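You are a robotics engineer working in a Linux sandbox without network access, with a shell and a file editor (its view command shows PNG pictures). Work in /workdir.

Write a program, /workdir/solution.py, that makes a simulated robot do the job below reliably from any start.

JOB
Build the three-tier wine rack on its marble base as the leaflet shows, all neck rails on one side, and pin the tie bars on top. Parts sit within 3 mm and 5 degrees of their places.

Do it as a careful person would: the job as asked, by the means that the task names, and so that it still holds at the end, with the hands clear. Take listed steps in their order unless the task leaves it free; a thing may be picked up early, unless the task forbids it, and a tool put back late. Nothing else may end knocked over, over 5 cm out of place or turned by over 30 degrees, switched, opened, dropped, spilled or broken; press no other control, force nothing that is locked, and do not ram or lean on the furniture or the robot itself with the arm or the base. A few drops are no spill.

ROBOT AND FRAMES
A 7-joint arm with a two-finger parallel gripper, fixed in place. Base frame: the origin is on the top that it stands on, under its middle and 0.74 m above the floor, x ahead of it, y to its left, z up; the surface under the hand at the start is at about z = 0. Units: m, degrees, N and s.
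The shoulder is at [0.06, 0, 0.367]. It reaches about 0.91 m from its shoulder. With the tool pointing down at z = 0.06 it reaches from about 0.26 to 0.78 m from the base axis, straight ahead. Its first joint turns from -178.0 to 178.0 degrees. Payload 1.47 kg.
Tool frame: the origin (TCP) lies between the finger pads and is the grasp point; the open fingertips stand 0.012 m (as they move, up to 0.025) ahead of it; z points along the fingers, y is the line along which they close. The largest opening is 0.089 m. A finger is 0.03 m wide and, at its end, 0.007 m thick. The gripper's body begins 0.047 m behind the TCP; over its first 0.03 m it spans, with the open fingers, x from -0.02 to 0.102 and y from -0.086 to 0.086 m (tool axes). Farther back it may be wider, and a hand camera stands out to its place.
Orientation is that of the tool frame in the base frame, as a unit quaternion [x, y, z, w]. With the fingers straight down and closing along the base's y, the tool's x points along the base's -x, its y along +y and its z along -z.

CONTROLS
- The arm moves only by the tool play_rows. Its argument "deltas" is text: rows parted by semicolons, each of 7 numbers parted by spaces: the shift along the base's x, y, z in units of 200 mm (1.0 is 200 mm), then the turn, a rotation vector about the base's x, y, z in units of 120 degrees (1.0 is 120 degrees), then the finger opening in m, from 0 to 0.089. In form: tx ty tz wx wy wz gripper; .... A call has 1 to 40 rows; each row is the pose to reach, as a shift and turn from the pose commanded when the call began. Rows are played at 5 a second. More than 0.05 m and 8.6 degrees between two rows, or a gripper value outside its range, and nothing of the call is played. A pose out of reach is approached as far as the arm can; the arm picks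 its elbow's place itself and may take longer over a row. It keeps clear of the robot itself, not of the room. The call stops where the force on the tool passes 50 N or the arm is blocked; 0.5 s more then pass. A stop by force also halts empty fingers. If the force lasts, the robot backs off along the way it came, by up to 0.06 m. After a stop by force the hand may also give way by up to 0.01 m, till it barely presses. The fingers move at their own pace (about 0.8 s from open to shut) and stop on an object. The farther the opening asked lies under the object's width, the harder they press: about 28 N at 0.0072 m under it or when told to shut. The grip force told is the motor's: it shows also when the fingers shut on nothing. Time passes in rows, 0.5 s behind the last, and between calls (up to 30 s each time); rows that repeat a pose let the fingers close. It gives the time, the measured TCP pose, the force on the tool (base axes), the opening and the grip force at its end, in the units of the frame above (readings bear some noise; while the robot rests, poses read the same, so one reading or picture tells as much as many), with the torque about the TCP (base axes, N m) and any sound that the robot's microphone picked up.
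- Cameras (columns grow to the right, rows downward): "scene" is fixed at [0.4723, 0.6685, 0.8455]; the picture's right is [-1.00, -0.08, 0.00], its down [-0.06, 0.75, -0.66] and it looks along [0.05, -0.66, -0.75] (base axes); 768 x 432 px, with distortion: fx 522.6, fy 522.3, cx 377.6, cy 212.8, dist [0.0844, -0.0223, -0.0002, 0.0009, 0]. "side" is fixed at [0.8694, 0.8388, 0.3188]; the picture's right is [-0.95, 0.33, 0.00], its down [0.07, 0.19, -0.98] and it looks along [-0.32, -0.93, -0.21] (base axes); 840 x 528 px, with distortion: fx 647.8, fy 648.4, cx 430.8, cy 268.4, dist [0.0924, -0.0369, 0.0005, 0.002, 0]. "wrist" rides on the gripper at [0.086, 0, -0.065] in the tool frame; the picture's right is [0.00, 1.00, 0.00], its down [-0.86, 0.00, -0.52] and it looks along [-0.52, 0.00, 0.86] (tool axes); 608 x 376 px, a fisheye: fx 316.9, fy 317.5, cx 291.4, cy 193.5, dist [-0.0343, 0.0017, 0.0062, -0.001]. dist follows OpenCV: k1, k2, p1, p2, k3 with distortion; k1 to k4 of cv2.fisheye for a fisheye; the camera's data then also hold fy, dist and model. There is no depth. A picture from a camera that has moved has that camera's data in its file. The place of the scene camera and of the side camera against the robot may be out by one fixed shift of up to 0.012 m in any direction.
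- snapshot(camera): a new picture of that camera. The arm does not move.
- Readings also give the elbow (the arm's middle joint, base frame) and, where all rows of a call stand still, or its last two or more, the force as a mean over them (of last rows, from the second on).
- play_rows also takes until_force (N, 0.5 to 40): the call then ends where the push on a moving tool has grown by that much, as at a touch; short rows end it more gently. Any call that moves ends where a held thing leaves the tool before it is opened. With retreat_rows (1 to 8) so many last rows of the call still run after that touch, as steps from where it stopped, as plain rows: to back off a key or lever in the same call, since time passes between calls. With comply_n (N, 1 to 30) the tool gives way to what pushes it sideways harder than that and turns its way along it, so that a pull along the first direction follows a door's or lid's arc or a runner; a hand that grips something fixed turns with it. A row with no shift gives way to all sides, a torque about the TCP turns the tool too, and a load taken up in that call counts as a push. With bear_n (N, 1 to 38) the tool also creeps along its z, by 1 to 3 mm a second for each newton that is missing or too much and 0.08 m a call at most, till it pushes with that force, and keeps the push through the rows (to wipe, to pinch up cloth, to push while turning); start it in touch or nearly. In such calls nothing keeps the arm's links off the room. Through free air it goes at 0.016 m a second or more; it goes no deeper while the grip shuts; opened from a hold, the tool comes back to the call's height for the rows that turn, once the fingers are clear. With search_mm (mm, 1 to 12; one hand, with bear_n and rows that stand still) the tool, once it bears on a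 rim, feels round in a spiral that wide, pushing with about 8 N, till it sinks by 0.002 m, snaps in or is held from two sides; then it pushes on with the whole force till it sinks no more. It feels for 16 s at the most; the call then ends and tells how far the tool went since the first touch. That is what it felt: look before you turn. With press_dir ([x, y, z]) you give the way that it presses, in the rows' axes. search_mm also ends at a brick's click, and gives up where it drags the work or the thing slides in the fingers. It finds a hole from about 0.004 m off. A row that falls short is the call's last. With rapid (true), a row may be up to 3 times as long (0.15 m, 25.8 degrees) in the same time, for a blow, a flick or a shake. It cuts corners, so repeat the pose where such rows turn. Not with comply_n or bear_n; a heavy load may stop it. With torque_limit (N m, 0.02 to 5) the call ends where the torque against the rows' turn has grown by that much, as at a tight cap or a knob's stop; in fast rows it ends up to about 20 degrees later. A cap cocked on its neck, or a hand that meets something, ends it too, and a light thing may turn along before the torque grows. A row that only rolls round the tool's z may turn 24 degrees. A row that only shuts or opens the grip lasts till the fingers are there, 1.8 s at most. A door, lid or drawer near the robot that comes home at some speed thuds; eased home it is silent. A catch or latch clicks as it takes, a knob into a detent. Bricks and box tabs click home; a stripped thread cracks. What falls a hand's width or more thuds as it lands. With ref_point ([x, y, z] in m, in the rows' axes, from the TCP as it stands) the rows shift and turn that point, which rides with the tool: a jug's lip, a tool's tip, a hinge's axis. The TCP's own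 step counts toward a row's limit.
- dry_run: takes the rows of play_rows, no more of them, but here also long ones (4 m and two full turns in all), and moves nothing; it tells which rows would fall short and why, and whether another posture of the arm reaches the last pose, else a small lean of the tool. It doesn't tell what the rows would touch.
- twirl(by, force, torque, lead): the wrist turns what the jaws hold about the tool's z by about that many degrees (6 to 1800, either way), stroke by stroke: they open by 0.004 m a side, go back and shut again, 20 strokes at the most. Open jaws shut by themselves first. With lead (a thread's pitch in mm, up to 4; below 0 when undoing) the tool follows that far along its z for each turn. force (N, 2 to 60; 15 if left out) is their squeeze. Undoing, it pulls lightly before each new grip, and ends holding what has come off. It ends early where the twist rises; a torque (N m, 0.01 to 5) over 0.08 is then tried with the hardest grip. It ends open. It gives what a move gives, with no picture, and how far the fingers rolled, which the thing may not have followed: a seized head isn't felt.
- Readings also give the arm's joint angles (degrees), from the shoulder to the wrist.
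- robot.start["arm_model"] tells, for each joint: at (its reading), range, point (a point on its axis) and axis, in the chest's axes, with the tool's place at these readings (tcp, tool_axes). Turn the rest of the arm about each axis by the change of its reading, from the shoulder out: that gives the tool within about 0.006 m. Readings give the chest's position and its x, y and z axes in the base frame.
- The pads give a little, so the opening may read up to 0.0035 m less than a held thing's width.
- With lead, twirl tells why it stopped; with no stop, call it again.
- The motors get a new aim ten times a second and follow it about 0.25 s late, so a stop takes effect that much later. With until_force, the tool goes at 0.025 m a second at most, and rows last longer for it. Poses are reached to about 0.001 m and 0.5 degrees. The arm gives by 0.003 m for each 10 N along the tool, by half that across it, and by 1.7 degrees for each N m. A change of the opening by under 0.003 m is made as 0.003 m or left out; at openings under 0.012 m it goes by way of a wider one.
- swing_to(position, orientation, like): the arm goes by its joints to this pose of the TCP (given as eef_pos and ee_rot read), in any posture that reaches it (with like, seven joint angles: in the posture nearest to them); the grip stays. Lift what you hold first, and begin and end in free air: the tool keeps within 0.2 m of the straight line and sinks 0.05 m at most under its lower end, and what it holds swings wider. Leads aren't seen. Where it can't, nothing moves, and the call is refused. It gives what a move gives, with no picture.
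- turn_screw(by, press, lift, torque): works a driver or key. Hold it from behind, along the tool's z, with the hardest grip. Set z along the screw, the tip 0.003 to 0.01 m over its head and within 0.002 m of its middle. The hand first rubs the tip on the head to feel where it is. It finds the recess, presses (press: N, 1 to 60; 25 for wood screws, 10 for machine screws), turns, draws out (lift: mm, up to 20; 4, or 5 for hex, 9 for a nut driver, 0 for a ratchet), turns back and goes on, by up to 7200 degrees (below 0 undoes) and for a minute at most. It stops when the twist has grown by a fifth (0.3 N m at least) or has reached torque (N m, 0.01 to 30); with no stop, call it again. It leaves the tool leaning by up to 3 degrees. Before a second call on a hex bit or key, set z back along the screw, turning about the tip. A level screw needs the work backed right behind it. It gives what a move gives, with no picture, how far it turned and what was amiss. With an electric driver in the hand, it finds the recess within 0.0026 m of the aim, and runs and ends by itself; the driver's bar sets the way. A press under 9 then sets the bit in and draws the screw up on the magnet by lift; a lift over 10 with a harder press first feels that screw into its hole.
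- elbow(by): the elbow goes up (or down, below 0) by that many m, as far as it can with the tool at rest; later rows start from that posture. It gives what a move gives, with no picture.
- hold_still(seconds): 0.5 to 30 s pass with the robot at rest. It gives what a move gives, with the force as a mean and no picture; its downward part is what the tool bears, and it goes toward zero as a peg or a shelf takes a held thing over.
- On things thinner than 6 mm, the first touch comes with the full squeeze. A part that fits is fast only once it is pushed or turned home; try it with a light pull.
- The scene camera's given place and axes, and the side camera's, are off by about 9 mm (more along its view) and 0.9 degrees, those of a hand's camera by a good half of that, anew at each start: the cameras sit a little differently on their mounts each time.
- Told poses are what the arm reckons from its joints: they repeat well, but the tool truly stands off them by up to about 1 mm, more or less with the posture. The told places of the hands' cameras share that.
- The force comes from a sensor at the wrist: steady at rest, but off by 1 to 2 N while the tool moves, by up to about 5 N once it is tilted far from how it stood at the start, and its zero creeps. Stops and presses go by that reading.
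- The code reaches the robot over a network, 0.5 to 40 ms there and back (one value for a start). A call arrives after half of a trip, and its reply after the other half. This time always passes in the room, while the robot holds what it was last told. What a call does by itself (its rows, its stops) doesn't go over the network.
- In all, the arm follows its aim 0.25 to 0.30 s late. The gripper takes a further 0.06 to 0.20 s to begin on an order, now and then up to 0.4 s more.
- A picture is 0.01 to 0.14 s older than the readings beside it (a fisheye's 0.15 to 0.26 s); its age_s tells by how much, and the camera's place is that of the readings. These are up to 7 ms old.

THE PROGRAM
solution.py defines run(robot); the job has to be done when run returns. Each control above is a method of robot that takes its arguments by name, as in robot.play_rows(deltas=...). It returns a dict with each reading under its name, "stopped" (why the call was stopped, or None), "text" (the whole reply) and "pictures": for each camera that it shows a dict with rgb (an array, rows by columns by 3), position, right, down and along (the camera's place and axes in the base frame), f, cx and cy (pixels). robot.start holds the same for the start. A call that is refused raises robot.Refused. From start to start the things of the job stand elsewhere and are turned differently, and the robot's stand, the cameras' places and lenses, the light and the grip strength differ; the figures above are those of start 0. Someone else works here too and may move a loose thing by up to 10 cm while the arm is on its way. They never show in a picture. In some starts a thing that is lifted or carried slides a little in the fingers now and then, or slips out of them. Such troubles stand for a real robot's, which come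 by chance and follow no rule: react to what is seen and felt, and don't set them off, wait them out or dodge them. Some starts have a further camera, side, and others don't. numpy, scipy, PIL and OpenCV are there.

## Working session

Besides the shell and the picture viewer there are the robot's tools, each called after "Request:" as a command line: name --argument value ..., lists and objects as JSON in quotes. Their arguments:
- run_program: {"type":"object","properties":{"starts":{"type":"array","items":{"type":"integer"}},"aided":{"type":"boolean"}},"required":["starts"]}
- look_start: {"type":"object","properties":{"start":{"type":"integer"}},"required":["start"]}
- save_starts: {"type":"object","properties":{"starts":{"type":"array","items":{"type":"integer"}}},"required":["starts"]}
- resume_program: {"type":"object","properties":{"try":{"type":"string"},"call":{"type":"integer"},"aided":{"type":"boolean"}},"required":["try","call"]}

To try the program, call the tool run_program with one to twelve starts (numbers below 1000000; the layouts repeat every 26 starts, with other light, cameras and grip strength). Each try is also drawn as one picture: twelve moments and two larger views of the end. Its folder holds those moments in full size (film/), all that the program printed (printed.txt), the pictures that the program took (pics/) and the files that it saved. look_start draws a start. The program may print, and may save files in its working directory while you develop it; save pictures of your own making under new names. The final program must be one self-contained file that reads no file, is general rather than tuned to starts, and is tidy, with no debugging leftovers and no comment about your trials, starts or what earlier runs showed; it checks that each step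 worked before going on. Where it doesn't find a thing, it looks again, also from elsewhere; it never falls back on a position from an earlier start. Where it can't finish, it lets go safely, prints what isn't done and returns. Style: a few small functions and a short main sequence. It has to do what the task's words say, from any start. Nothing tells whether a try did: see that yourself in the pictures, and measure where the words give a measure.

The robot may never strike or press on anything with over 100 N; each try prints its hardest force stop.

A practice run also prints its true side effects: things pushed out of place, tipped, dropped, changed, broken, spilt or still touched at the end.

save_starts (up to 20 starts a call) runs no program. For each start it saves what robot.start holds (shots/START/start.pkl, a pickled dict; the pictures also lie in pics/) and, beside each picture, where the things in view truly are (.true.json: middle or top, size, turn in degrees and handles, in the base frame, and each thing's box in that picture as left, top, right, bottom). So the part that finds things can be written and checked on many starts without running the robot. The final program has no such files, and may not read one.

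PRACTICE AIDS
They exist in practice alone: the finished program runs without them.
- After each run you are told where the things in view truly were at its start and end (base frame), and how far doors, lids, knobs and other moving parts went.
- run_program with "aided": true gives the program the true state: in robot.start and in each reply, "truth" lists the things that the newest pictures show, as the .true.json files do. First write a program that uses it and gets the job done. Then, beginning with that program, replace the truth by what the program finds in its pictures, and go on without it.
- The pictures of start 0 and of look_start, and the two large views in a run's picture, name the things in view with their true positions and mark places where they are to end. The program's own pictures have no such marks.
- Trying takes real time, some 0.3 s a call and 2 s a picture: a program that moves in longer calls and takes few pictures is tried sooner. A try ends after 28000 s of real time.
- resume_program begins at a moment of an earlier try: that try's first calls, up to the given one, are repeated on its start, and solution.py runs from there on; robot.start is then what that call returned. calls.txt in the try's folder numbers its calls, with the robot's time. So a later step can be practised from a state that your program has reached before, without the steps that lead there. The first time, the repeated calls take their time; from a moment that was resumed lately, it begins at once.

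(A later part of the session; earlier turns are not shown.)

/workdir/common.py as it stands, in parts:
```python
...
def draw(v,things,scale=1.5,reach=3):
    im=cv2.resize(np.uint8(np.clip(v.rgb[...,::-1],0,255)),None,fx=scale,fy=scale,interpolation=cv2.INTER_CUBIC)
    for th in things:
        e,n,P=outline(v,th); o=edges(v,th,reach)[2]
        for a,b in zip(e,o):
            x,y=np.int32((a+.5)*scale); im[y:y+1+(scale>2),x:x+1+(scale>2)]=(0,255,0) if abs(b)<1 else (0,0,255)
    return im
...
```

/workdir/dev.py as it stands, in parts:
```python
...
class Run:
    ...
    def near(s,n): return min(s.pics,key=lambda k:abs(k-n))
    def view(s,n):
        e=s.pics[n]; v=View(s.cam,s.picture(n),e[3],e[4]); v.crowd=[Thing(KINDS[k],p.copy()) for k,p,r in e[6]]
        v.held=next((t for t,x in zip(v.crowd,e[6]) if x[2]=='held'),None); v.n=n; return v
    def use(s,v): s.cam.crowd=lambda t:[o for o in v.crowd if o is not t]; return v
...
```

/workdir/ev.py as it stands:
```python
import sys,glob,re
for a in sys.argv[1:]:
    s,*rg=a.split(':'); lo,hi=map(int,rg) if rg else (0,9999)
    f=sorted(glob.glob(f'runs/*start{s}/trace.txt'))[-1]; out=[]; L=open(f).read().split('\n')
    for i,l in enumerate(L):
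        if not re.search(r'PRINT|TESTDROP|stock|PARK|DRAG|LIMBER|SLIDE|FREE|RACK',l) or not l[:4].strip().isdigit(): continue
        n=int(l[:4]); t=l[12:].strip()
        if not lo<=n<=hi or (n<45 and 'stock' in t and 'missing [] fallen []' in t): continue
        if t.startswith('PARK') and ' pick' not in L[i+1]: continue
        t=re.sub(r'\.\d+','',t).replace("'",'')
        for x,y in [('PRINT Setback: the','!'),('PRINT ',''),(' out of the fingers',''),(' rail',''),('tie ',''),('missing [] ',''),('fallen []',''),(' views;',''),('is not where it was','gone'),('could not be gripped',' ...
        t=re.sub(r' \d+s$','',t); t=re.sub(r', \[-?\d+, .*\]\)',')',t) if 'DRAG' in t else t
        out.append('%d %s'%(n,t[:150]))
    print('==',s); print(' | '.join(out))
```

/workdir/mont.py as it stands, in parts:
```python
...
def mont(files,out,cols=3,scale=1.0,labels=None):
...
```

Request:
run_program --starts '[310,311,312,313,314,315,316,317,318,319,320,321]'

```text
start 310: the program ran to its end; ended at 1274 s after 582 calls; force stops 0; side effects: none; picture: runs/028_start310/film.png
truly, at the start (base frame, m): marble base middle [0.449, -0.223, 0.018], turned -104.0 degrees; neck rail middle [0.694, -0.101, 0.02], turned 0.0 degrees; belly rail middle [0.696, -0.321, 0.02], turned 176.0 degrees; rack post middle [0.29, -0.288, 0.053], turned 170.0 degrees; rack post middle [0.239, -0.279, 0.053], turned 170.0 degrees; rack post middle [0.187, -0.271, 0.053], turned 170.0 degrees; rack post middle [0.136, -0.262, 0.053], turned 170.0 degrees; neck rail middle [0.712, -0.192, 0.02], turned 161.0 degrees; belly rail middle [0.712, -0.365, 0.02], turned 174.0 degrees; rack post middle [0.281, -0.339, 0.053], turned 170.0 degrees; rack post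 middle [0.23, -0.331, 0.053], turned 170.0 degrees; rack post middle [0.179, -0.322, 0.053], turned 170.0 degrees; rack post middle [0.127, -0.313, 0.053], turned 170.0 degrees; neck rail middle [0.706, -0.261, 0.02], turned -4.0 degrees; belly rail middle [0.713, -0.417, 0.02], turned 179.0 degrees; tie bar middle [0.201, -0.047, 0.007], turned 72.0 degrees
truly, at the end (base frame, m): marble base middle [0.449, -0.223, 0.018], turned -104.0 degrees; neck rail middle [0.396, -0.209, 0.244], turned -105.0 degrees; belly rail middle [0.503, -0.236, 0.244], turned -104.0 degrees; rack post middle [0.371, -0.309, 0.091], turned -179.0 degrees; rack post middle [0.528, -0.138, 0.091], turned -149.0 degrees; rack post middle [0.422, -0.11, 0.193], turned -149.0 degrees; rack post middle [0.528, -0.138, 0.193], turned -134.0 degrees; neck rail middle [0.396, -0.21, 0.04], turned 76.0 degrees; belly rail middle [0.503, -0.237, 0.04], turned 75.0 degrees; rack post middle [0.477, -0.335, 0.091], turned -178.0 degrees; rack post middle [0.42, -0.11, 0.091], turned -149.0 degrees; rack post middle [0.371, -0.308, 0.193], turned -179.0 degrees; rack post middle [0.478, -0.336, 0.193], turned -150.0 degrees; neck rail middle [0.396, -0.209, 0.142], turned -104.0 degrees; belly rail middle [0.503, -0.236, 0.142], turned 76.0 degrees; tie bar middle [0.475, -0.124, 0.271], turned -15.0 degrees
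built 20 calls 582 setbacks 5

start 311: the program ran to its end; ended at 1672 s after 702 calls; force stops 0; side effects: none; picture: runs/028_start311/film.png
truly, at the start (base frame, m): marble base middle [0.44, 0.143, 0.018], turned -48.0 degrees; neck rail middle [0.466, 0.405, 0.02], turned -53.0 degrees; belly rail middle [0.76, 0.264, 0.02], turned -132.0 degrees; rack post middle [0.339, -0.049, 0.053], turned -130.0 degrees; rack post middle [0.305, -0.088, 0.053], turned -130.0 degrees; rack post middle [0.272, -0.128, 0.053], turned -130.0 degrees; rack post middle [0.238, -0.168, 0.053], turned -130.0 degrees; neck rail middle [0.649, 0.349, 0.02], turned -138.0 degrees; belly rail middle [0.625, -0.074, 0.02], turned -162.0 degrees; rack post middle [0.379, -0.082, 0.053], turned -130.0 degrees; rack post middle [0.345, -0.122, 0.053], turned -130.0 degrees; rack post middle [0.311, -0.162, 0.053], turned -130.0 degrees; rack post middle [0.278, -0.201, 0.053], turned -130.0 degrees; neck rail middle [0.704, 0.313, 0.02], turned -143.0 degrees; belly rail middle [0.76, 0.179, 0.02], turned -142.0 degrees; tie bar middle [0.281, 0.276, 0.007], turned 31.0 degrees
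truly, at the end (base frame, m): marble base middle [0.44, 0.143, 0.018], turned -48.0 degrees; neck rail middle [0.4, 0.107, 0.142], turned 132.0 degrees; belly rail middle [0.482, 0.18, 0.142], turned 132.0 degrees; rack post middle [0.549, 0.104, 0.091], turned -123.0 degrees; rack post middle [0.414, 0.256, 0.091], turned -93.0 degrees; rack post middle [0.332, 0.182, 0.193], turned -108.0 degrees; rack post middle [0.415, 0.256, 0.193], turned 88.0 degrees; neck rail middle [0.4, 0.107, 0.04], turned 132.0 degrees; belly rail middle [0.482, 0.18, 0.244], turned 132.0 degrees; rack post middle [0.468, 0.031, 0.091], turned -139.0 degrees; rack post middle [0.332, 0.183, 0.091], turned -108.0 degrees; rack post middle [0.55, 0.104, 0.193], turned -124.0 degrees; rack post middle [0.469, 0.031, 0.193], turned -93.0 degrees; neck rail middle [0.4, 0.107, 0.244], turned 132.0 degrees; belly rail middle [0.482, 0.18, 0.04], turned 132.0 degrees; tie bar middle [0.374, 0.219, 0.271], turned 42.0 degrees
built 20 calls 702 setbacks 3

start 312: the program ran to its end; ended at 1274 s after 560 calls; force stops 0; side effects: none; picture: runs/028_start312/film.png
truly, at the start (base frame, m): marble base middle [0.462, -0.002, 0.018], turned -139.0 degrees; neck rail middle [0.441, 0.267, 0.02], turned 24.0 degrees; belly rail middle [0.746, 0.136, 0.02], turned -156.0 degrees; rack post middle [0.384, -0.182, 0.053], turned -138.0 degrees; rack post middle [0.346, -0.217, 0.053], turned -138.0 degrees; rack post middle [0.307, -0.252, 0.053], turned -138.0 degrees; rack post middle [0.269, -0.286, 0.053], turned -138.0 degrees; neck rail middle [0.637, 0.245, 0.02], turned -120.0 degrees; belly rail middle [0.757, 0.026, 0.02], turned 49.0 degrees; rack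 post middle [0.419, -0.22, 0.053], turned -138.0 degrees; rack post middle [0.381, -0.255, 0.053], turned -138.0 degrees; rack post middle [0.342, -0.29, 0.053], turned -138.0 degrees; rack post middle [0.304, -0.325, 0.053], turned -138.0 degrees; neck rail middle [0.683, 0.184, 0.02], turned -138.0 degrees; belly rail middle [0.648, -0.24, 0.02], turned 118.0 degrees; tie bar middle [0.141, -0.335, 0.007], turned 174.0 degrees
truly, at the end (base frame, m): marble base middle [0.462, -0.002, 0.018], turned -139.0 degrees; neck rail middle [0.426, 0.039, 0.244], turned 42.0 degrees; belly rail middle [0.499, -0.044, 0.04], turned -139.0 degrees; rack post middle [0.35, -0.029, 0.091], turned -139.0 degrees; rack post middle [0.576, 0.024, 0.091], turned -138.0 degrees; rack post middle [0.575, 0.024, 0.193], turned -87.0 degrees; rack post middle [0.502, 0.106, 0.193], turned -11.0 degrees; neck rail middle [0.427, 0.039, 0.142], turned -139.0 degrees; belly rail middle [0.499, -0.044, 0.142], turned 41.0 degrees; rack post middle [0.423, -0.111, 0.091], turned -155.0 degrees; rack post middle [0.504, 0.106, 0.091], turned -124.0 degrees; rack post middle [0.422, -0.111, 0.193], turned -108.0 degrees; rack post middle [0.35, -0.028, 0.193], turned -49.0 degrees; neck rail middle [0.426, 0.039, 0.04], turned -139.0 degrees; belly rail middle [0.499, -0.044, 0.244], turned -139.0 degrees; tie bar middle [0.386, -0.07, 0.271], turned 131.0 degrees
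built 20 calls 560 setbacks 2

start 313: the program ran to its end; ended at 2519 s after 920 calls; force stops 0; side effects: wr pin1 on the floor; picture: runs/028_start313/film.png
truly, at the start (base frame, m): marble base middle [0.416, -0.294, 0.018], turned 172.0 degrees; neck rail middle [0.728, -0.113, 0.02], turned -27.0 degrees; belly rail middle [0.711, -0.361, 0.02], turned 173.0 degrees; rack post middle [0.16, -0.324, 0.053], turned 161.0 degrees; rack post middle [0.111, -0.307, 0.053], turned 161.0 degrees; rack post middle [0.062, -0.289, 0.053], turned 161.0 degrees; rack post middle [0.013, -0.272, 0.053], turned 161.0 degrees; neck rail middle [0.747, -0.233, 0.02], turned 164.0 degrees; belly rail middle [0.699, -0.412, 0.02], turned 171.0 degrees; rack post middle [0.143, -0.373, 0.053], turned 161.0 degrees; rack post middle [0.094, -0.356, 0.053], turned 161.0 degrees; rack post middle [0.045, -0.338, 0.053], turned 161.0 degrees; rack post middle [-0.004, -0.321, 0.053], turned 161.0 degrees; neck rail middle [0.718, -0.311, 0.02], turned 175.0 degrees; belly rail middle [0.546, -0.469, 0.02], turned -15.0 degrees; tie bar middle [0.404, -0.131, 0.007], turned -33.0 degrees
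truly, at the end (base frame, m): marble base middle [0.416, -0.294, 0.018], turned 172.0 degrees; neck rail middle [0.409, -0.348, 0.04], turned -8.0 degrees; belly rail middle [0.424, -0.239, 0.04], turned 172.0 degrees; rack post middle [0.323, -0.225, 0.193], turned -120.0 degrees; rack post middle [0.322, -0.225, 0.091], turned 172.0 degrees; rack post middle [0.509, -0.362, 0.193], turned -173.0 degrees; rack post middle [0.525, -0.253, 0.193], turned -128.0 degrees; neck rail middle [0.408, -0.348, 0.142], turned 172.0 degrees; belly rail middle [0.423, -0.239, 0.244], turned -8.0 degrees; rack post middle [0.307, -0.334, 0.193], turned -119.0 degrees; rack post middle [0.51, -0.363, 0.091], turned -173.0 degrees; rack post middle [0.524, -0.253, 0.091], turned -158.0 degrees; rack post middle [0.307, -0.334, 0.091], turned -158.0 degrees; neck rail middle [0.408, -0.348, 0.244], turned 172.0 degrees; belly rail middle [0.424, -0.24, 0.142], turned -8.0 degrees; tie bar middle [0.315, -0.279, 0.271], turned -98.0 degrees
built 19 calls 920 setbacks 20

start 314: the program ran to its end; ended at 1034 s after 472 calls; force stops 0; side effects: none; picture: runs/028_start314/film.png
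truly, at the start (base frame, m): marble base middle [0.416, -0.369, 0.018], turned 83.0 degrees; neck rail middle [0.472, -0.098, 0.02], turned 24.0 degrees; belly rail middle [0.676, -0.355, 0.02], turned 178.0 degrees; rack post middle [0.237, -0.351, 0.053], turned 178.0 degrees; rack post middle [0.185, -0.35, 0.053], turned 178.0 degrees; rack post middle [0.133, -0.349, 0.053], turned 178.0 degrees; rack post middle [0.081, -0.347, 0.053], turned 178.0 degrees; neck rail middle [0.695, -0.239, 0.02], turned -177.0 degrees; belly rail middle [0.657, -0.4, 0.02], turned -179.0 degrees; rack post middle [0.236, -0.403, 0.053], turned 178.0 degrees; rack post middle [0.184, -0.402, 0.053], turned 178.0 degrees; rack post middle [0.132, -0.401, 0.053], turned 178.0 degrees; rack post middle [0.08, -0.399, 0.053], turned 178.0 degrees; neck rail middle [0.706, -0.293, 0.02], turned 178.0 degrees; belly rail middle [0.707, -0.473, 0.02], turned -179.0 degrees; tie bar middle [0.192, -0.11, 0.007], turned 139.0 degrees
truly, at the end (base frame, m): marble base middle [0.416, -0.369, 0.018], turned 83.0 degrees; neck rail middle [0.361, -0.362, 0.244], turned -97.0 degrees; belly rail middle [0.471, -0.375, 0.142], turned 83.0 degrees; rack post middle [0.459, -0.477, 0.091], turned 173.0 degrees; rack post middle [0.483, -0.274, 0.091], turned 171.0 degrees; rack post middle [0.374, -0.261, 0.193], turned -172.0 degrees; rack post middle [0.482, -0.274, 0.193], turned -127.0 degrees; neck rail middle [0.362, -0.362, 0.04], turned 83.0 degrees; belly rail middle [0.471, -0.375, 0.04], turned 83.0 degrees; rack post middle [0.349, -0.463, 0.091], turned 174.0 degrees; rack post middle [0.375, -0.261, 0.091], turned -172.0 degrees; rack post middle [0.349, -0.463, 0.193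], turned 172.0 degrees; rack post middle [0.459, -0.476, 0.193], turned -142.0 degrees; neck rail middle [0.362, -0.362, 0.142], turned 83.0 degrees; belly rail middle [0.471, -0.375, 0.244], turned 83.0 degrees; tie bar middle [0.429, -0.267, 0.271], turned 173.0 degrees
built 20 calls 472 setbacks 3

start 315: the program ran to its end; ended at 828 s after 304 calls; force stops 0; side effects: none; picture: runs/028_start315/film.png
truly, at the start (base frame, m): marble base middle [0.13, 0.323, 0.018], turned -167.0 degrees; neck rail middle [0.056, 0.598, 0.02], turned 104.0 degrees; belly rail middle [0.278, 0.7, 0.02], turned -83.0 degrees; rack post middle [0.361, 0.131, 0.053], turned -46.0 degrees; rack post middle [0.397, 0.094, 0.053], turned -46.0 degrees; rack post middle [0.433, 0.057, 0.053], turned -46.0 degrees; rack post middle [0.47, 0.019, 0.053], turned -46.0 degrees; neck rail middle [0.165, 0.579, 0.02], turned -76.0 degrees; belly rail middle [0.343, 0.64, 0.02], turned -84.0 degrees; rack post middle [0.398, 0.167, 0.053], turned -46.0 degrees; rack post middle [0.434, 0.13, 0.053], turned -46.0 degrees; rack post middle [0.47, 0.093, 0.053], turned -46.0 degrees; rack post middle [0.507, 0.056, 0.053], turned -46.0 degrees; neck rail middle [0.231, 0.643, 0.02], turned -82.0 degrees; belly rail middle [0.391, 0.65, 0.02], turned -83.0 degrees; tie bar middle [0.173, 0.142, 0.007], turned -47.0 degrees
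truly, at the end (base frame, m): marble base middle [0.13, 0.323, 0.018], turned -167.0 degrees; neck rail middle [0.095, 0.675, 0.02], turned 107.0 degrees; belly rail middle [0.142, 0.269, 0.04], turned 13.0 degrees; rack post middle [0.361, 0.131, 0.053], turned -46.0 degrees; rack post middle [0.397, 0.094, 0.053], turned -46.0 degrees; rack post middle [0.433, 0.057, 0.053], turned -46.0 degrees; rack post middle [0.47, 0.019, 0.053], turned -46.0 degrees; neck rail middle [0.165, 0.579, 0.02], turned -76.0 degrees; belly rail middle [0.343, 0.64, 0.02], turned -84.0 degrees; rack post middle [0.398, 0.167, 0.053], turned -46.0 degrees; rack post middle [0.434, 0.13, 0.053], turned -46.0 degrees; rack post middle [0.47, 0.093, 0.053], turned -46.0 degrees; rack post middle [0.282, 0.287, 0.046], turned 5.0 degrees; neck rail middle [0.119, 0.377, 0.04], turned -167.0 degrees; belly rail middle [0.391, 0.65, 0.02], turned -83.0 degrees; tie bar middle [0.278, 0.206, 0.007], turned -12.0 degrees
built 2 calls 304 setbacks 17

start 316: the program ran to its end; ended at 1245 s after 543 calls; force stops 0; side effects: none; picture: runs/028_start316/film.png
truly, at the start (base frame, m): marble base middle [0.51, 0.198, 0.018], turned 124.0 degrees; neck rail middle [0.723, 0.29, 0.02], turned -145.0 degrees; belly rail middle [0.782, 0.27, 0.02], turned -140.0 degrees; rack post middle [0.457, -0.12, 0.053], turned -138.0 degrees; rack post middle [0.419, -0.155, 0.053], turned -138.0 degrees; rack post middle [0.38, -0.19, 0.053], turned -138.0 degrees; rack post middle [0.342, -0.225, 0.053], turned -138.0 degrees; neck rail middle [0.707, 0.412, 0.02], turned 15.0 degrees; belly rail middle [0.87, 0.149, 0.02], turned -138.0 degrees; rack post middle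 [0.492, -0.159, 0.053], turned -138.0 degrees; rack post middle [0.454, -0.194, 0.053], turned -138.0 degrees; rack post middle [0.415, -0.229, 0.053], turned -138.0 degrees; rack post middle [0.377, -0.264, 0.053], turned -138.0 degrees; neck rail middle [0.849, 0.252, 0.02], turned 34.0 degrees; belly rail middle [0.653, -0.11, 0.02], turned -22.0 degrees; tie bar middle [0.385, 0.082, 0.007], turned -43.0 degrees
truly, at the end (base frame, m): marble base middle [0.51, 0.198, 0.018], turned 124.0 degrees; neck rail middle [0.465, 0.167, 0.04], turned 124.0 degrees; belly rail middle [0.555, 0.229, 0.04], turned 125.0 degrees; rack post middle [0.523, 0.082, 0.091], turned -131.0 degrees; rack post middle [0.497, 0.313, 0.091], turned -98.0 degrees; rack post middle [0.408, 0.251, 0.193], turned -100.0 degrees; rack post middle [0.499, 0.314, 0.193], turned -70.0 degrees; neck rail middle [0.465, 0.167, 0.142], turned -55.0 degrees; belly rail middle [0.556, 0.23, 0.244], turned -56.0 degrees; rack post middle [0.613, 0.145, 0.091], turned -115.0 degrees; rack post middle [0.408, 0.251, 0.091], turned 61.0 degrees; rack post middle [0.523, 0.083, 0.193], turned -131.0 degrees; rack post middle [0.614, 0.146, 0.193], turned -86.0 degrees; neck rail middle [0.465, 0.167, 0.244], turned -56.0 degrees; belly rail middle [0.556, 0.229, 0.142], turned -56.0 degrees; tie bar middle [0.568, 0.114, 0.271], turned 34.0 degrees
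built 20 calls 543 setbacks 2

start 317: the program ran to its end; ended at 1214 s after 537 calls; force stops 0; side effects: none; picture: runs/028_start317/film.png
truly, at the start (base frame, m): marble base middle [0.444, -0.305, 0.018], turned 178.0 degrees; neck rail middle [0.715, -0.27, 0.02], turned 165.0 degrees; belly rail middle [0.741, -0.396, 0.02], turned 172.0 degrees; rack post middle [0.264, -0.404, 0.053], turned 176.0 degrees; rack post middle [0.212, -0.4, 0.053], turned 176.0 degrees; rack post middle [0.161, -0.397, 0.053], turned 176.0 degrees; rack post middle [0.109, -0.393, 0.053], turned 176.0 degrees; neck rail middle [0.694, -0.077, 0.02], turned 20.0 degrees; belly rail middle [0.701, -0.458, 0.02], turned 178.0 degrees; rack post middle [0.261, -0.456, 0.053], turned 176.0 degrees; rack post middle [0.209, -0.452, 0.053], turned 176.0 degrees; rack post middle [0.157, -0.449, 0.053], turned 176.0 degrees; rack post middle [0.105, -0.445, 0.053], turned 176.0 degrees; neck rail middle [0.786, -0.345, 0.02], turned 175.0 degrees; belly rail middle [0.709, -0.503, 0.02], turned 176.0 degrees; tie bar middle [0.281, -0.066, 0.007], turned 86.0 degrees
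truly, at the end (base frame, m): marble base middle [0.444, -0.305, 0.018], turned 178.0 degrees; neck rail middle [0.442, -0.361, 0.04], turned 178.0 degrees; belly rail middle [0.446, -0.251, 0.04], turned 178.0 degrees; rack post middle [0.544, -0.366, 0.091], turned -168.0 degrees; rack post middle [0.34, -0.356, 0.091], turned 177.0 degrees; rack post middle [0.543, -0.366, 0.193], turned -168.0 degrees; rack post middle [0.548, -0.255, 0.193], turned -137.0 degrees; neck rail middle [0.441, -0.362, 0.142], turned -3.0 degrees; belly rail middle [0.446, -0.251, 0.142], turned 178.0 degrees; rack post middle [0.548, -0.255, 0.091], turned -146.0 degrees; rack post middle [0.344, -0.247, 0.091], turned 177.0 degrees; rack post middle [0.339, -0.356, 0.193], turned 178.0 degrees; rack post middle [0.344, -0.247, 0.193], turned -153.0 degrees; neck rail middle [0.442, -0.361, 0.244], turned -2.0 degrees; belly rail middle [0.446, -0.251, 0.244], turned 178.0 degrees; tie bar middle [0.342, -0.302, 0.271], turned 88.0 degrees
built 20 calls 537 setbacks 2

start 318: the program ran to its end; ended at 1070 s after 468 calls; force stops 0; side effects: none; picture: runs/028_start318/film.png
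truly, at the start (base frame, m): marble base middle [0.421, -0.326, 0.018], turned -91.0 degrees; neck rail middle [0.763, -0.098, 0.02], turned 163.0 degrees; belly rail middle [0.665, 0.101, 0.02], turned 3.0 degrees; rack post middle [0.226, -0.262, 0.053], turned -179.0 degrees; rack post middle [0.174, -0.263, 0.053], turned -179.0 degrees; rack post middle [0.122, -0.263, 0.053], turned -179.0 degrees; rack post middle [0.07, -0.264, 0.053], turned -179.0 degrees; neck rail middle [0.469, -0.045, 0.02], turned -103.0 degrees; belly rail middle [0.711, -0.282, 0.02], turned -174.0 degrees; rack post middle [0.227, -0.314, 0.053], turned -179.0 degrees; rack post middle [0.175, -0.315, 0.053], turned -179.0 degrees; rack post middle [0.123, -0.315, 0.053], turned -179.0 degrees; rack post middle [0.071, -0.316, 0.053], turned -179.0 degrees; neck rail middle [0.7, -0.2, 0.02], turned 179.0 degrees; belly rail middle [0.761, -0.342, 0.02], turned -168.0 degrees; tie bar middle [0.158, -0.092, 0.007], turned -88.0 degrees
truly, at the end (base frame, m): marble base middle [0.421, -0.326, 0.018], turned -91.0 degrees; neck rail middle [0.366, -0.325, 0.142], turned 88.0 degrees; belly rail middle [0.476, -0.328, 0.244], turned -92.0 degrees; rack post middle [0.473, -0.429, 0.091], turned 179.0 degrees; rack post middle [0.479, -0.226, 0.091], turned -166.0 degrees; rack post middle [0.369, -0.223, 0.193], turned -167.0 degrees; rack post middle [0.479, -0.226, 0.193], turned -122.0 degrees; neck rail middle [0.366, -0.325, 0.244], turned 88.0 degrees; belly rail middle [0.476, -0.328, 0.142], turned 88.0 degrees; rack post middle [0.364, -0.427, 0.091], turned 163.0 degrees; rack post middle [0.369, -0.223, 0.091], turned -167.0 degrees; rack post middle [0.364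, -0.427, 0.193], turned 163.0 degrees; rack post middle [0.473, -0.43, 0.193], turned -138.0 degrees; neck rail middle [0.366, -0.325, 0.04], turned 89.0 degrees; belly rail middle [0.476, -0.327, 0.04], turned 89.0 degrees; tie bar middle [0.423, -0.225, 0.271], turned -3.0 degrees
built 20 calls 468 setbacks 2

start 319: the program ran to its end; ended at 1065 s after 473 calls; force stops 0; side effects: none; picture: runs/028_start319/film.png
truly, at the start (base frame, m): marble base middle [0.407, -0.162, 0.018], turned -176.0 degrees; neck rail middle [0.665, 0.035, 0.02], turned 155.0 degrees; belly rail middle [0.699, -0.251, 0.02], turned 178.0 degrees; rack post middle [0.175, -0.243, 0.053], turned -179.0 degrees; rack post middle [0.123, -0.244, 0.053], turned -179.0 degrees; rack post middle [0.071, -0.246, 0.053], turned -179.0 degrees; rack post middle [0.019, -0.247, 0.053], turned -179.0 degrees; neck rail middle [0.698, -0.125, 0.02], turned 164.0 degrees; belly rail middle [0.71, -0.299, 0.02], turned 177.0 degrees; rack post middle [0.176, -0.295, 0.053], turned -179.0 degrees; rack post middle [0.124, -0.296, 0.053], turned -179.0 degrees; rack post middle [0.072, -0.298, 0.053], turned -179.0 degrees; rack post middle [0.02, -0.299, 0.053], turned -179.0 degrees; neck rail middle [0.698, -0.202, 0.02], turned 175.0 degrees; belly rail middle [0.695, -0.396, 0.02], turned 178.0 degrees; tie bar middle [0.188, -0.062, 0.007], turned -48.0 degrees
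truly, at the end (base frame, m): marble base middle [0.407, -0.162, 0.018], turned -176.0 degrees; neck rail middle [0.402, -0.107, 0.244], turned -176.0 degrees; belly rail middle [0.411, -0.217, 0.142], turned -176.0 degrees; rack post middle [0.31, -0.225, 0.091], turned -176.0 degrees; rack post middle [0.513, -0.21, 0.091], turned -161.0 degrees; rack post middle [0.512, -0.209, 0.193], turned -116.0 degrees; rack post middle [0.504, -0.1, 0.193], turned -56.0 degrees; neck rail middle [0.402, -0.107, 0.04], turned -176.0 degrees; belly rail middle [0.411, -0.217, 0.04], turned -176.0 degrees; rack post middle [0.301, -0.115, 0.091], turned -161.0 degrees; rack post middle [0.504, -0.1, 0.091], turned -146.0 degrees; rack post middle [0.309, -0.224, 0.193], turned -131.0 degrees; rack post middle [0.3, -0.115, 0.193], turned -71.0 degrees; neck rail middle [0.403, -0.108, 0.142], turned -176.0 degrees; belly rail middle [0.411, -0.217, 0.244], turned -176.0 degrees; tie bar middle [0.507, -0.155, 0.271], turned -85.0 degrees
built 20 calls 473 setbacks 1

start 320: the program ran to its end; ended at 1182 s after 539 calls; force stops 0; side effects: none; picture: runs/028_start320/film.png
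truly, at the start (base frame, m): marble base middle [0.488, -0.07, 0.018], turned 102.0 degrees; neck rail middle [0.768, -0.004, 0.02], turned -173.0 degrees; belly rail middle [0.773, -0.157, 0.02], turned -170.0 degrees; rack post middle [0.366, -0.224, 0.053], turned -168.0 degrees; rack post middle [0.315, -0.235, 0.053], turned -168.0 degrees; rack post middle [0.264, -0.245, 0.053], turned -168.0 degrees; rack post middle [0.213, -0.255, 0.053], turned -168.0 degrees; neck rail middle [0.79, -0.092, 0.02], turned -164.0 degrees; belly rail middle [0.801, -0.216, 0.02], turned -171.0 degrees; rack post middle [0.376, -0.275, 0.053], turned -168.0 degrees; rack post middle [0.325, -0.285, 0.053], turned -168.0 degrees; rack post middle [0.274, -0.296, 0.053], turned -168.0 degrees; rack post middle [0.223, -0.306, 0.053], turned -168.0 degrees; neck rail middle [0.706, 0.135, 0.02], turned -144.0 degrees; belly rail middle [0.768, -0.281, 0.02], turned -175.0 degrees; tie bar middle [0.267, 0.002, 0.007], turned -68.0 degrees
truly, at the end (base frame, m): marble base middle [0.488, -0.07, 0.018], turned 102.0 degrees; neck rail middle [0.434, -0.082, 0.244], turned 102.0 degrees; belly rail middle [0.542, -0.058, 0.04], turned 102.0 degrees; rack post middle [0.563, -0.159, 0.091], turned -153.0 degrees; rack post middle [0.521, 0.041, 0.091], turned -123.0 degrees; rack post middle [0.413, 0.018, 0.193], turned -138.0 degrees; rack post middle [0.521, 0.04, 0.193], turned -93.0 degrees; neck rail middle [0.434, -0.082, 0.142], turned 102.0 degrees; belly rail middle [0.542, -0.059, 0.244], turned -78.0 degrees; rack post middle [0.456, -0.182, 0.091], turned -153.0 degrees; rack post middle [0.413, 0.017, 0.091], turned -138.0 degrees; rack post middle [0.455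, -0.182, 0.193], turned -153.0 degrees; rack post middle [0.563, -0.159, 0.193], turned -123.0 degrees; neck rail middle [0.434, -0.082, 0.04], turned 102.0 degrees; belly rail middle [0.542, -0.06, 0.142], turned 102.0 degrees; tie bar middle [0.466, 0.029, 0.271], turned -168.0 degrees
built 20 calls 539 setbacks 2

start 321: the program ran to its end; ended at 1150 s after 498 calls; force stops 0; side effects: none; picture: runs/028_start321/film.png
truly, at the start (base frame, m): marble base middle [0.549, 0.076, 0.018], turned -12.0 degrees; neck rail middle [0.342, 0.329, 0.02], turned 22.0 degrees; belly rail middle [0.721, 0.28, 0.02], turned -131.0 degrees; rack post middle [0.419, -0.095, 0.053], turned -128.0 degrees; rack post middle [0.387, -0.136, 0.053], turned -128.0 degrees; rack post middle [0.355, -0.177, 0.053], turned -128.0 degrees; rack post middle [0.323, -0.218, 0.053], turned -128.0 degrees; neck rail middle [0.609, 0.388, 0.02], turned -106.0 degrees; belly rail middle [0.818, 0.299, 0.02], turned 53.0 degrees; rack post middle [0.46, -0.128, 0.053], turned -128.0 degrees; rack post middle [0.428, -0.168, 0.053], turned -128.0 degrees; rack post middle [0.396, -0.209, 0.053], turned -128.0 degrees; rack post middle [0.364, -0.25, 0.053], turned -128.0 degrees; neck rail middle [0.699, 0.342, 0.02], turned -135.0 degrees; belly rail middle [0.827, 0.217, 0.02], turned -122.0 degrees; tie bar middle [0.201, 0.032, 0.007], turned 132.0 degrees
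truly, at the end (base frame, m): marble base middle [0.549, 0.076, 0.018], turned -12.0 degrees; neck rail middle [0.537, 0.023, 0.244], turned -13.0 degrees; belly rail middle [0.562, 0.13, 0.244], turned 168.0 degrees; rack post middle [0.662, 0.108, 0.091], turned -118.0 degrees; rack post middle [0.462, 0.151, 0.091], turned -118.0 degrees; rack post middle [0.438, 0.045, 0.193], turned -132.0 degrees; rack post middle [0.461, 0.151, 0.193], turned -72.0 degrees; neck rail middle [0.537, 0.023, 0.04], turned 167.0 degrees; belly rail middle [0.561, 0.13, 0.142], turned -12.0 degrees; rack post middle [0.637, 0.001, 0.091], turned -153.0 degrees; rack post middle [0.438, 0.045, 0.091], turned -133.0 degrees; rack post middle [0.637, 0.001, 0.193], turned -133.0 degrees; rack post middle [0.661, 0.108, 0.193], turned -72.0 degrees; neck rail middle [0.538, 0.023, 0.142], turned 167.0 degrees; belly rail middle [0.562, 0.13, 0.04], turned 168.0 degrees; tie bar middle [0.649, 0.055, 0.271], turned -102.0 degrees
built 20 calls 498 setbacks 2
```

```bash
cd /workdir; python3 ev.py 310 311 312 313:0:560 314 315:0:200 316 317 318 319 320 321
```

```text
== 310
70 DROP belly b (-109 -281 119) | 72 ! belly slipped. | 83 stock 3  | 92 DROP belly b (-20 -178 105) | 94 ! belly slipped. | 103 stock 3 [(belly, (596 -300 39))] | 103 PARK belly (596 -300 39) | 127 ! belly nogrip. | 138 stock 3 [(belly, (4 -527 11))] | 145 ! belly nogrip. | 156 stock 3 [(belly, (4 -526 11))] | 163 ! belly nogrip. | 174 stock 3 [(belly, (4 -526 11))] | 174 PARK belly (699 -395 20) | 206 PARK belly (4 -526 11) | 226 PARK belly (487 44 118) | 239 LIMBER [-175, -111, 90, 108, 73, 74, 32] | 251 PARK bar (200 -46 7) | 582 The wine rack is built and pinned.
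== 311
53 stock 14  | 83 PARK pin (145 80 22) | 98 PARK bar (281 276 7) | 180 DROP neck b (-14 1 184) | 182 ! neck slipped. | 191 stock 3  | 191 PARK neck (445 134 40) | 308 DROP post b (-50 45 302) | 310 ! post slipped. | 319 stock 3 [(post, (504 75 31))] | 319 DRAG post (504 75 31) None | 319 take down 11 | 319 PARK post (332 182 193) | 333 DRAG post (504 75 31) None | 333 take down 10 | 333 PARK post (550 104 193) | 347 DRAG post (504 75 31) None | 347 take down 9 | 347 PARK post (469 30 193) | 361 DRAG post (504 75 31) None | 361 take down 8 | 361 PARK belly (482 180 142) | 375 DRAG post (504 75 31) ((42 -42 0)) | 393 stock 3 [(post, (524 -55 11))] | 393 PARK post (524 -55 11) | 588 ! pin gone. | 597 stock 3 [(pin, (475 -57 8))] | 597 PARK pin (475 -57 8) | 612 PARK pin (481 468 8) | 702 The wine rack is built and pinned.
== 312
47 DROP neck b (26 69 89) | 49 ! neck slipped. | 60 stock 3 [(neck, (415 92 11)), (pin, (278 97 8))] | 93 PARK neck (415 92 11) | 111 PARK neck (448 -431 11) | 130 PARK neck (448 282 118) | 144 SLIDE (-1 0 7) 2 deg | 149 PARK pin (278 97 8) | 164 PARK pin (448 282 8) | 335 DROP post b (-333 -83 303) | 337 ! post slipped. | 348 stock 3 [(post, (308 -317 33))] | 348 PARK post (308 -317 33) | 560 The wine rack is built and pinned.
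== 313
46 DROP neck b (-65 51 92) | 48 ! neck slipped. | 57 stock 3 [(neck, (469 -413 11))] | 89 PARK belly (546 -469 20) | 104 PARK belly (700 -411 20) | 121 PARK neck (469 -413 11) | 132 DROP neck b (213 143 405) | 134 ! neck slipped. | 141 stock 3 missing [post] [(neck, (209 -433 9)), (pin, (113 -490 22))] | 159 stock 11 [(neck, (208 -433 9)), (pin, (113 -490 22)), (post, (156 -349 51))] | 159 PARK neck (208 -433 9) | 163 ! bar gone. | 172 stock 3 [(pin, (113 -490 22)), (post, (156 -348 51)), (neck, (208 -432 11))] | 172 PARK neck (208 -432 11) | 192 PARK neck (578 -110 118) | 211 PARK pin (113 -490 22) | 216 ! pin gone. | 223 stock 3 missing [pin] [(post, (156 -348 51))] | 244 stock 11 missing [pin] [(post, (156 -348 51))] | 394 SLIDE (-1 0 5) 1 deg | 520 !re is no pin that can be taken. | 527 stock 3 missing [pin]  | 547 stock 11 missing [pin]  | 547 !re is no pin that can be taken. | 554 stock 3 missing [pin] 
== 314
46 ! neck nogrip. | 57 stock 3  | 87 PARK belly (706 -473 20) | 160 DROP post b (-5 167 149) | 162 ! post slipped. | 169 stock 3 [(post, (196 -399 33))] | 169 PARK post (196 -399 33) | 352 DROP bar b (189 191 257) | 354 ! bar slipped. | 363 stock 3  | 472 The wine rack is built and pinned.
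== 315
47 stock 14  | 57 ! neck nogrip. | 66 stock 3  | 98 PARK bar (174 142 7) | 108 DROP bar b (151 -80 125) | 110 ! bar slipped. | 119 stock 3  | 128 DROP post b (136 -74 185) | 130 ! post slipped. | 137 stock 3  | 141 ! post gone. | 148 stock 3  | 152 ! post gone. | 161 stock 3  | 165 ! post gone. | 174 stock 3  | 178 ! post gone. | 189 stock 3  | 193 ! post gone.
== 316
63 PARK neck (707 411 20) | 78 PARK belly (870 149 20) | 96 PARK neck (849 252 20) | 150 DROP post b (-198 276 186) | 152 ! post slipped. | 161 stock 3 [(post, (437 -110 33))] | 161 PARK post (437 -110 33) | 242 DROP belly b (16 -94 195) | 244 ! belly slipped. | 255 stock 3 [(belly, (566 310 38))] | 255 PARK belly (566 310 38) | 269 PARK belly (686 65 11) | 286 PARK belly (589 -235 118) | 543 The wine rack is built and pinned.
== 317
65 DROP belly b (-230 50 111) | 67 ! belly slipped. | 76 stock 3  | 85 SLIDE (-3 0 4) 1 deg | 95 PARK neck (786 -345 20) | 112 PARK belly (700 -458 20) | 129 PARK belly (708 -504 20) | 147 PARK bar (459 -511 7) | 190 DROP post b (112 133 150) | 192 ! post slipped. | 201 stock 3 [(post, (308 -496 11))] | 201 PARK post (308 -496 11) | 210 SLIDE (-0 0 -0) 2 deg | 215 PARK post (375 -545 11) | 537 The wine rack is built and pinned.
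== 318
286 PARK bar (156 -91 7) | 325 DROP pin b (-53 91 315) | 327 ! pin slipped. | 334 stock 3 [(pin, (303 -259 8))] | 334 PARK pin (303 -259 8) | 418 DROP pin b (55 237 210) | 420 ! pin slipped. | 427 stock 3 [(pin, (102 -314 30))] | 427 PARK pin (102 -314 30) | 468 The wine rack is built and pinned.
== 319
76 PARK bar (415 -29 7) | 92 PARK bar (186 -60 7) | 339 DROP pin b (-31 -68 346) | 341 ! pin slipped. | 348 stock 3 [(pin, (402 -334 8))] | 348 PARK pin (402 -334 8) | 363 PARK pin (587 55 8) | 473 The wine rack is built and pinned.
== 320
71 PARK pin (638 -239 22) | 85 PARK belly (801 -215 20) | 102 PARK belly (767 -281 20) | 356 DROP bar b (95 102 306) | 358 ! bar slipped. | 365 stock 3  | 365 PARK bar (367 2 7) | 467 DROP pin b (-59 301 346) | 469 ! pin slipped. | 480 stock 3 [(pin, (258 -78 8))] | 480 PARK pin (258 -78 8) | 495 PARK pin (453 -354 8) | 539 The wine rack is built and pinned.
== 321
67 DROP belly b (-45 -110 96) | 69 ! belly slipped. | 78 stock 3 [(belly, (610 216 11))] | 95 PARK belly (819 300 20) | 111 PARK belly (610 216 11) | 128 PARK belly (250 -329 11) | 145 PARK bar (202 32 7) | 169 DROP post b (-60 119 142) | 171 ! post slipped. | 180 stock 3 [(belly, (305 221 118)), (post, (585 -136 21))] | 180 PARK post (585 -136 21) | 498 The wine rack is built and pinned.
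```

```bash
cd /workdir; awk '$1>=137 && $1<=141' runs/028_start315/trace.txt | cut -c1-200; echo; awk '$1>=211 && $1<=216' runs/028_start313/trace.txt | cut -c1-200|head; echo; awk '$1>=119 && $1<=128' runs/028_start310/trace.txt | cut -c1-200|head; awk '$1>=226 && $1<=243' runs/028_start310/trace.txt | grep -v fit| cut -c1-250|head; echo;  awk '$1>=38 && $1<=47' runs/028_start314/trace.txt | cut -c1-200|head; awk '$1>=48 && $1<=57' runs/028_start315/trace.txt | cut -c1-200|head; python3 - <<'E'
from dev import *
I=[];Lb=[]
for s,ns in ((315,(137,141)),(313,(172,210,216,221)),(310,(123,136,141))):
    r=Run(s)
    for n in ns:
        n=r.near(n); v=r.use(r.view(n)); I.append(draw(v,v.crowd,1)); Lb.append('%d:%d'%(s,n))
mont(I,'v/a.png',3,labels=Lb)
E
```

```text
 137  303.4  stock 3 views; missing [] fallen [] 4s
 137  303.4 INSTALL 2 post cpu 70
 137  303.4  pick post (283.8 286.9 46.0) up 1.00 cost 0.29 pitch 0 tip (-0.0 0.0 49.0) open 0.037 aside [] az 52 r 0.36 z 0.07 tw -47
 141  326.4 PRINT Setback: the post is not where it was.

 211  585.0  PARK pin (113.6 -490.4 22.0)
 211  585.0  pick pin (113.6 -490.4 22.0) up -1.00 cost 3.97 pitch 135 tip (-6.7 -3.9 29.5) open 0.036 aside [] az -82 r 0.49 z 0.03 tw -94
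 216  623.1 PRINT Setback: the pin is not where it was.

 120  264.1  pick belly rail (713.0 -361.9 20.0) up 1.00 cost 2.43 pitch 10 tip (-0.3 0.0 24.7) open 0.028 aside [] az -29 r 0.74 z 0.05 tw 19
 124  274.5    fit belly rail  (-0.1 0.3 -0.0) [ 0.  -0.  -0.1] m 0.98>0.98
 125  279.5    play_rows 6 stopped in row 22: the force o   (709.8 -362.1 57.0) F [0.0, -0.1, 0.8] T [-0.02, 0.02, 0.02] g 0.0277 
 127  283.0 PRINT Setback: the belly rail could not be gripped.
 226  508.7  PARK belly rail (487.6 44.9 118.0)
 226  508.7  pick belly rail (487.6 44.9 118.0) up 0.00 cost 2.25 pitch 45 tip (12.0 -0.0 14.7) open 0.037 aside [] az 7 r 0.42 z 0.12 tw 133
 236  542.6  place
 239  554.4    play_rows   ['out of reach, approached as far as the arm can']  (162.9 -504.2 111.3) F [0.7, 0.3, -0.4] T [0.03, -0.01, -0.03] g 0.0218 [-175.3, -111.7, 90.8, 108.8, 73.2, 74.4, 32.5]
 239  554.4  LIMBER [-175.3, -111.7, 90.8, 108.8, 73.2, 74.4, 32.5]
 243  564.5    now [-37.7, -16.9, -0.7, 129.8, -0.5, 36.2, 0.4]

  38   56.9  mount (-1.0 1.0 -2.8) [0.03 0.26 0.47] base (415.7 -368.2 10.0) m 0.98
  38   56.9  stock 12 views; missing [] fallen [] 17s
  38   56.9  mount (-1.1 1.2 -2.6) [0.08 0.29 0.4 ] base (415.8 -368.2 10.0) m 0.98
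  38   56.9 INSTALL 0 neck rail cpu 22
  38   56.9  pick neck rail (695.1 -238.1 20.0) up 1.00 cost 0.21 pitch 0 tip (0.0 -0.0 13.0) open 0.037 aside [] az -20 r 0.68 z 0.04 tw 24
  41   82.3    fit neck rail  (-0.7 0.9 -0.0) [-0.  -0.   0.2] m 0.38>0.98
  46   93.9 PRINT Setback: the neck rail could not be gripped.
  52   99.3    fit neck rail  (0.3 0.5 0.0) [-0.  -0.   0.3] m 0.66>0.98
  57  110.4 PRINT Setback: the neck rail could not be gripped.
```

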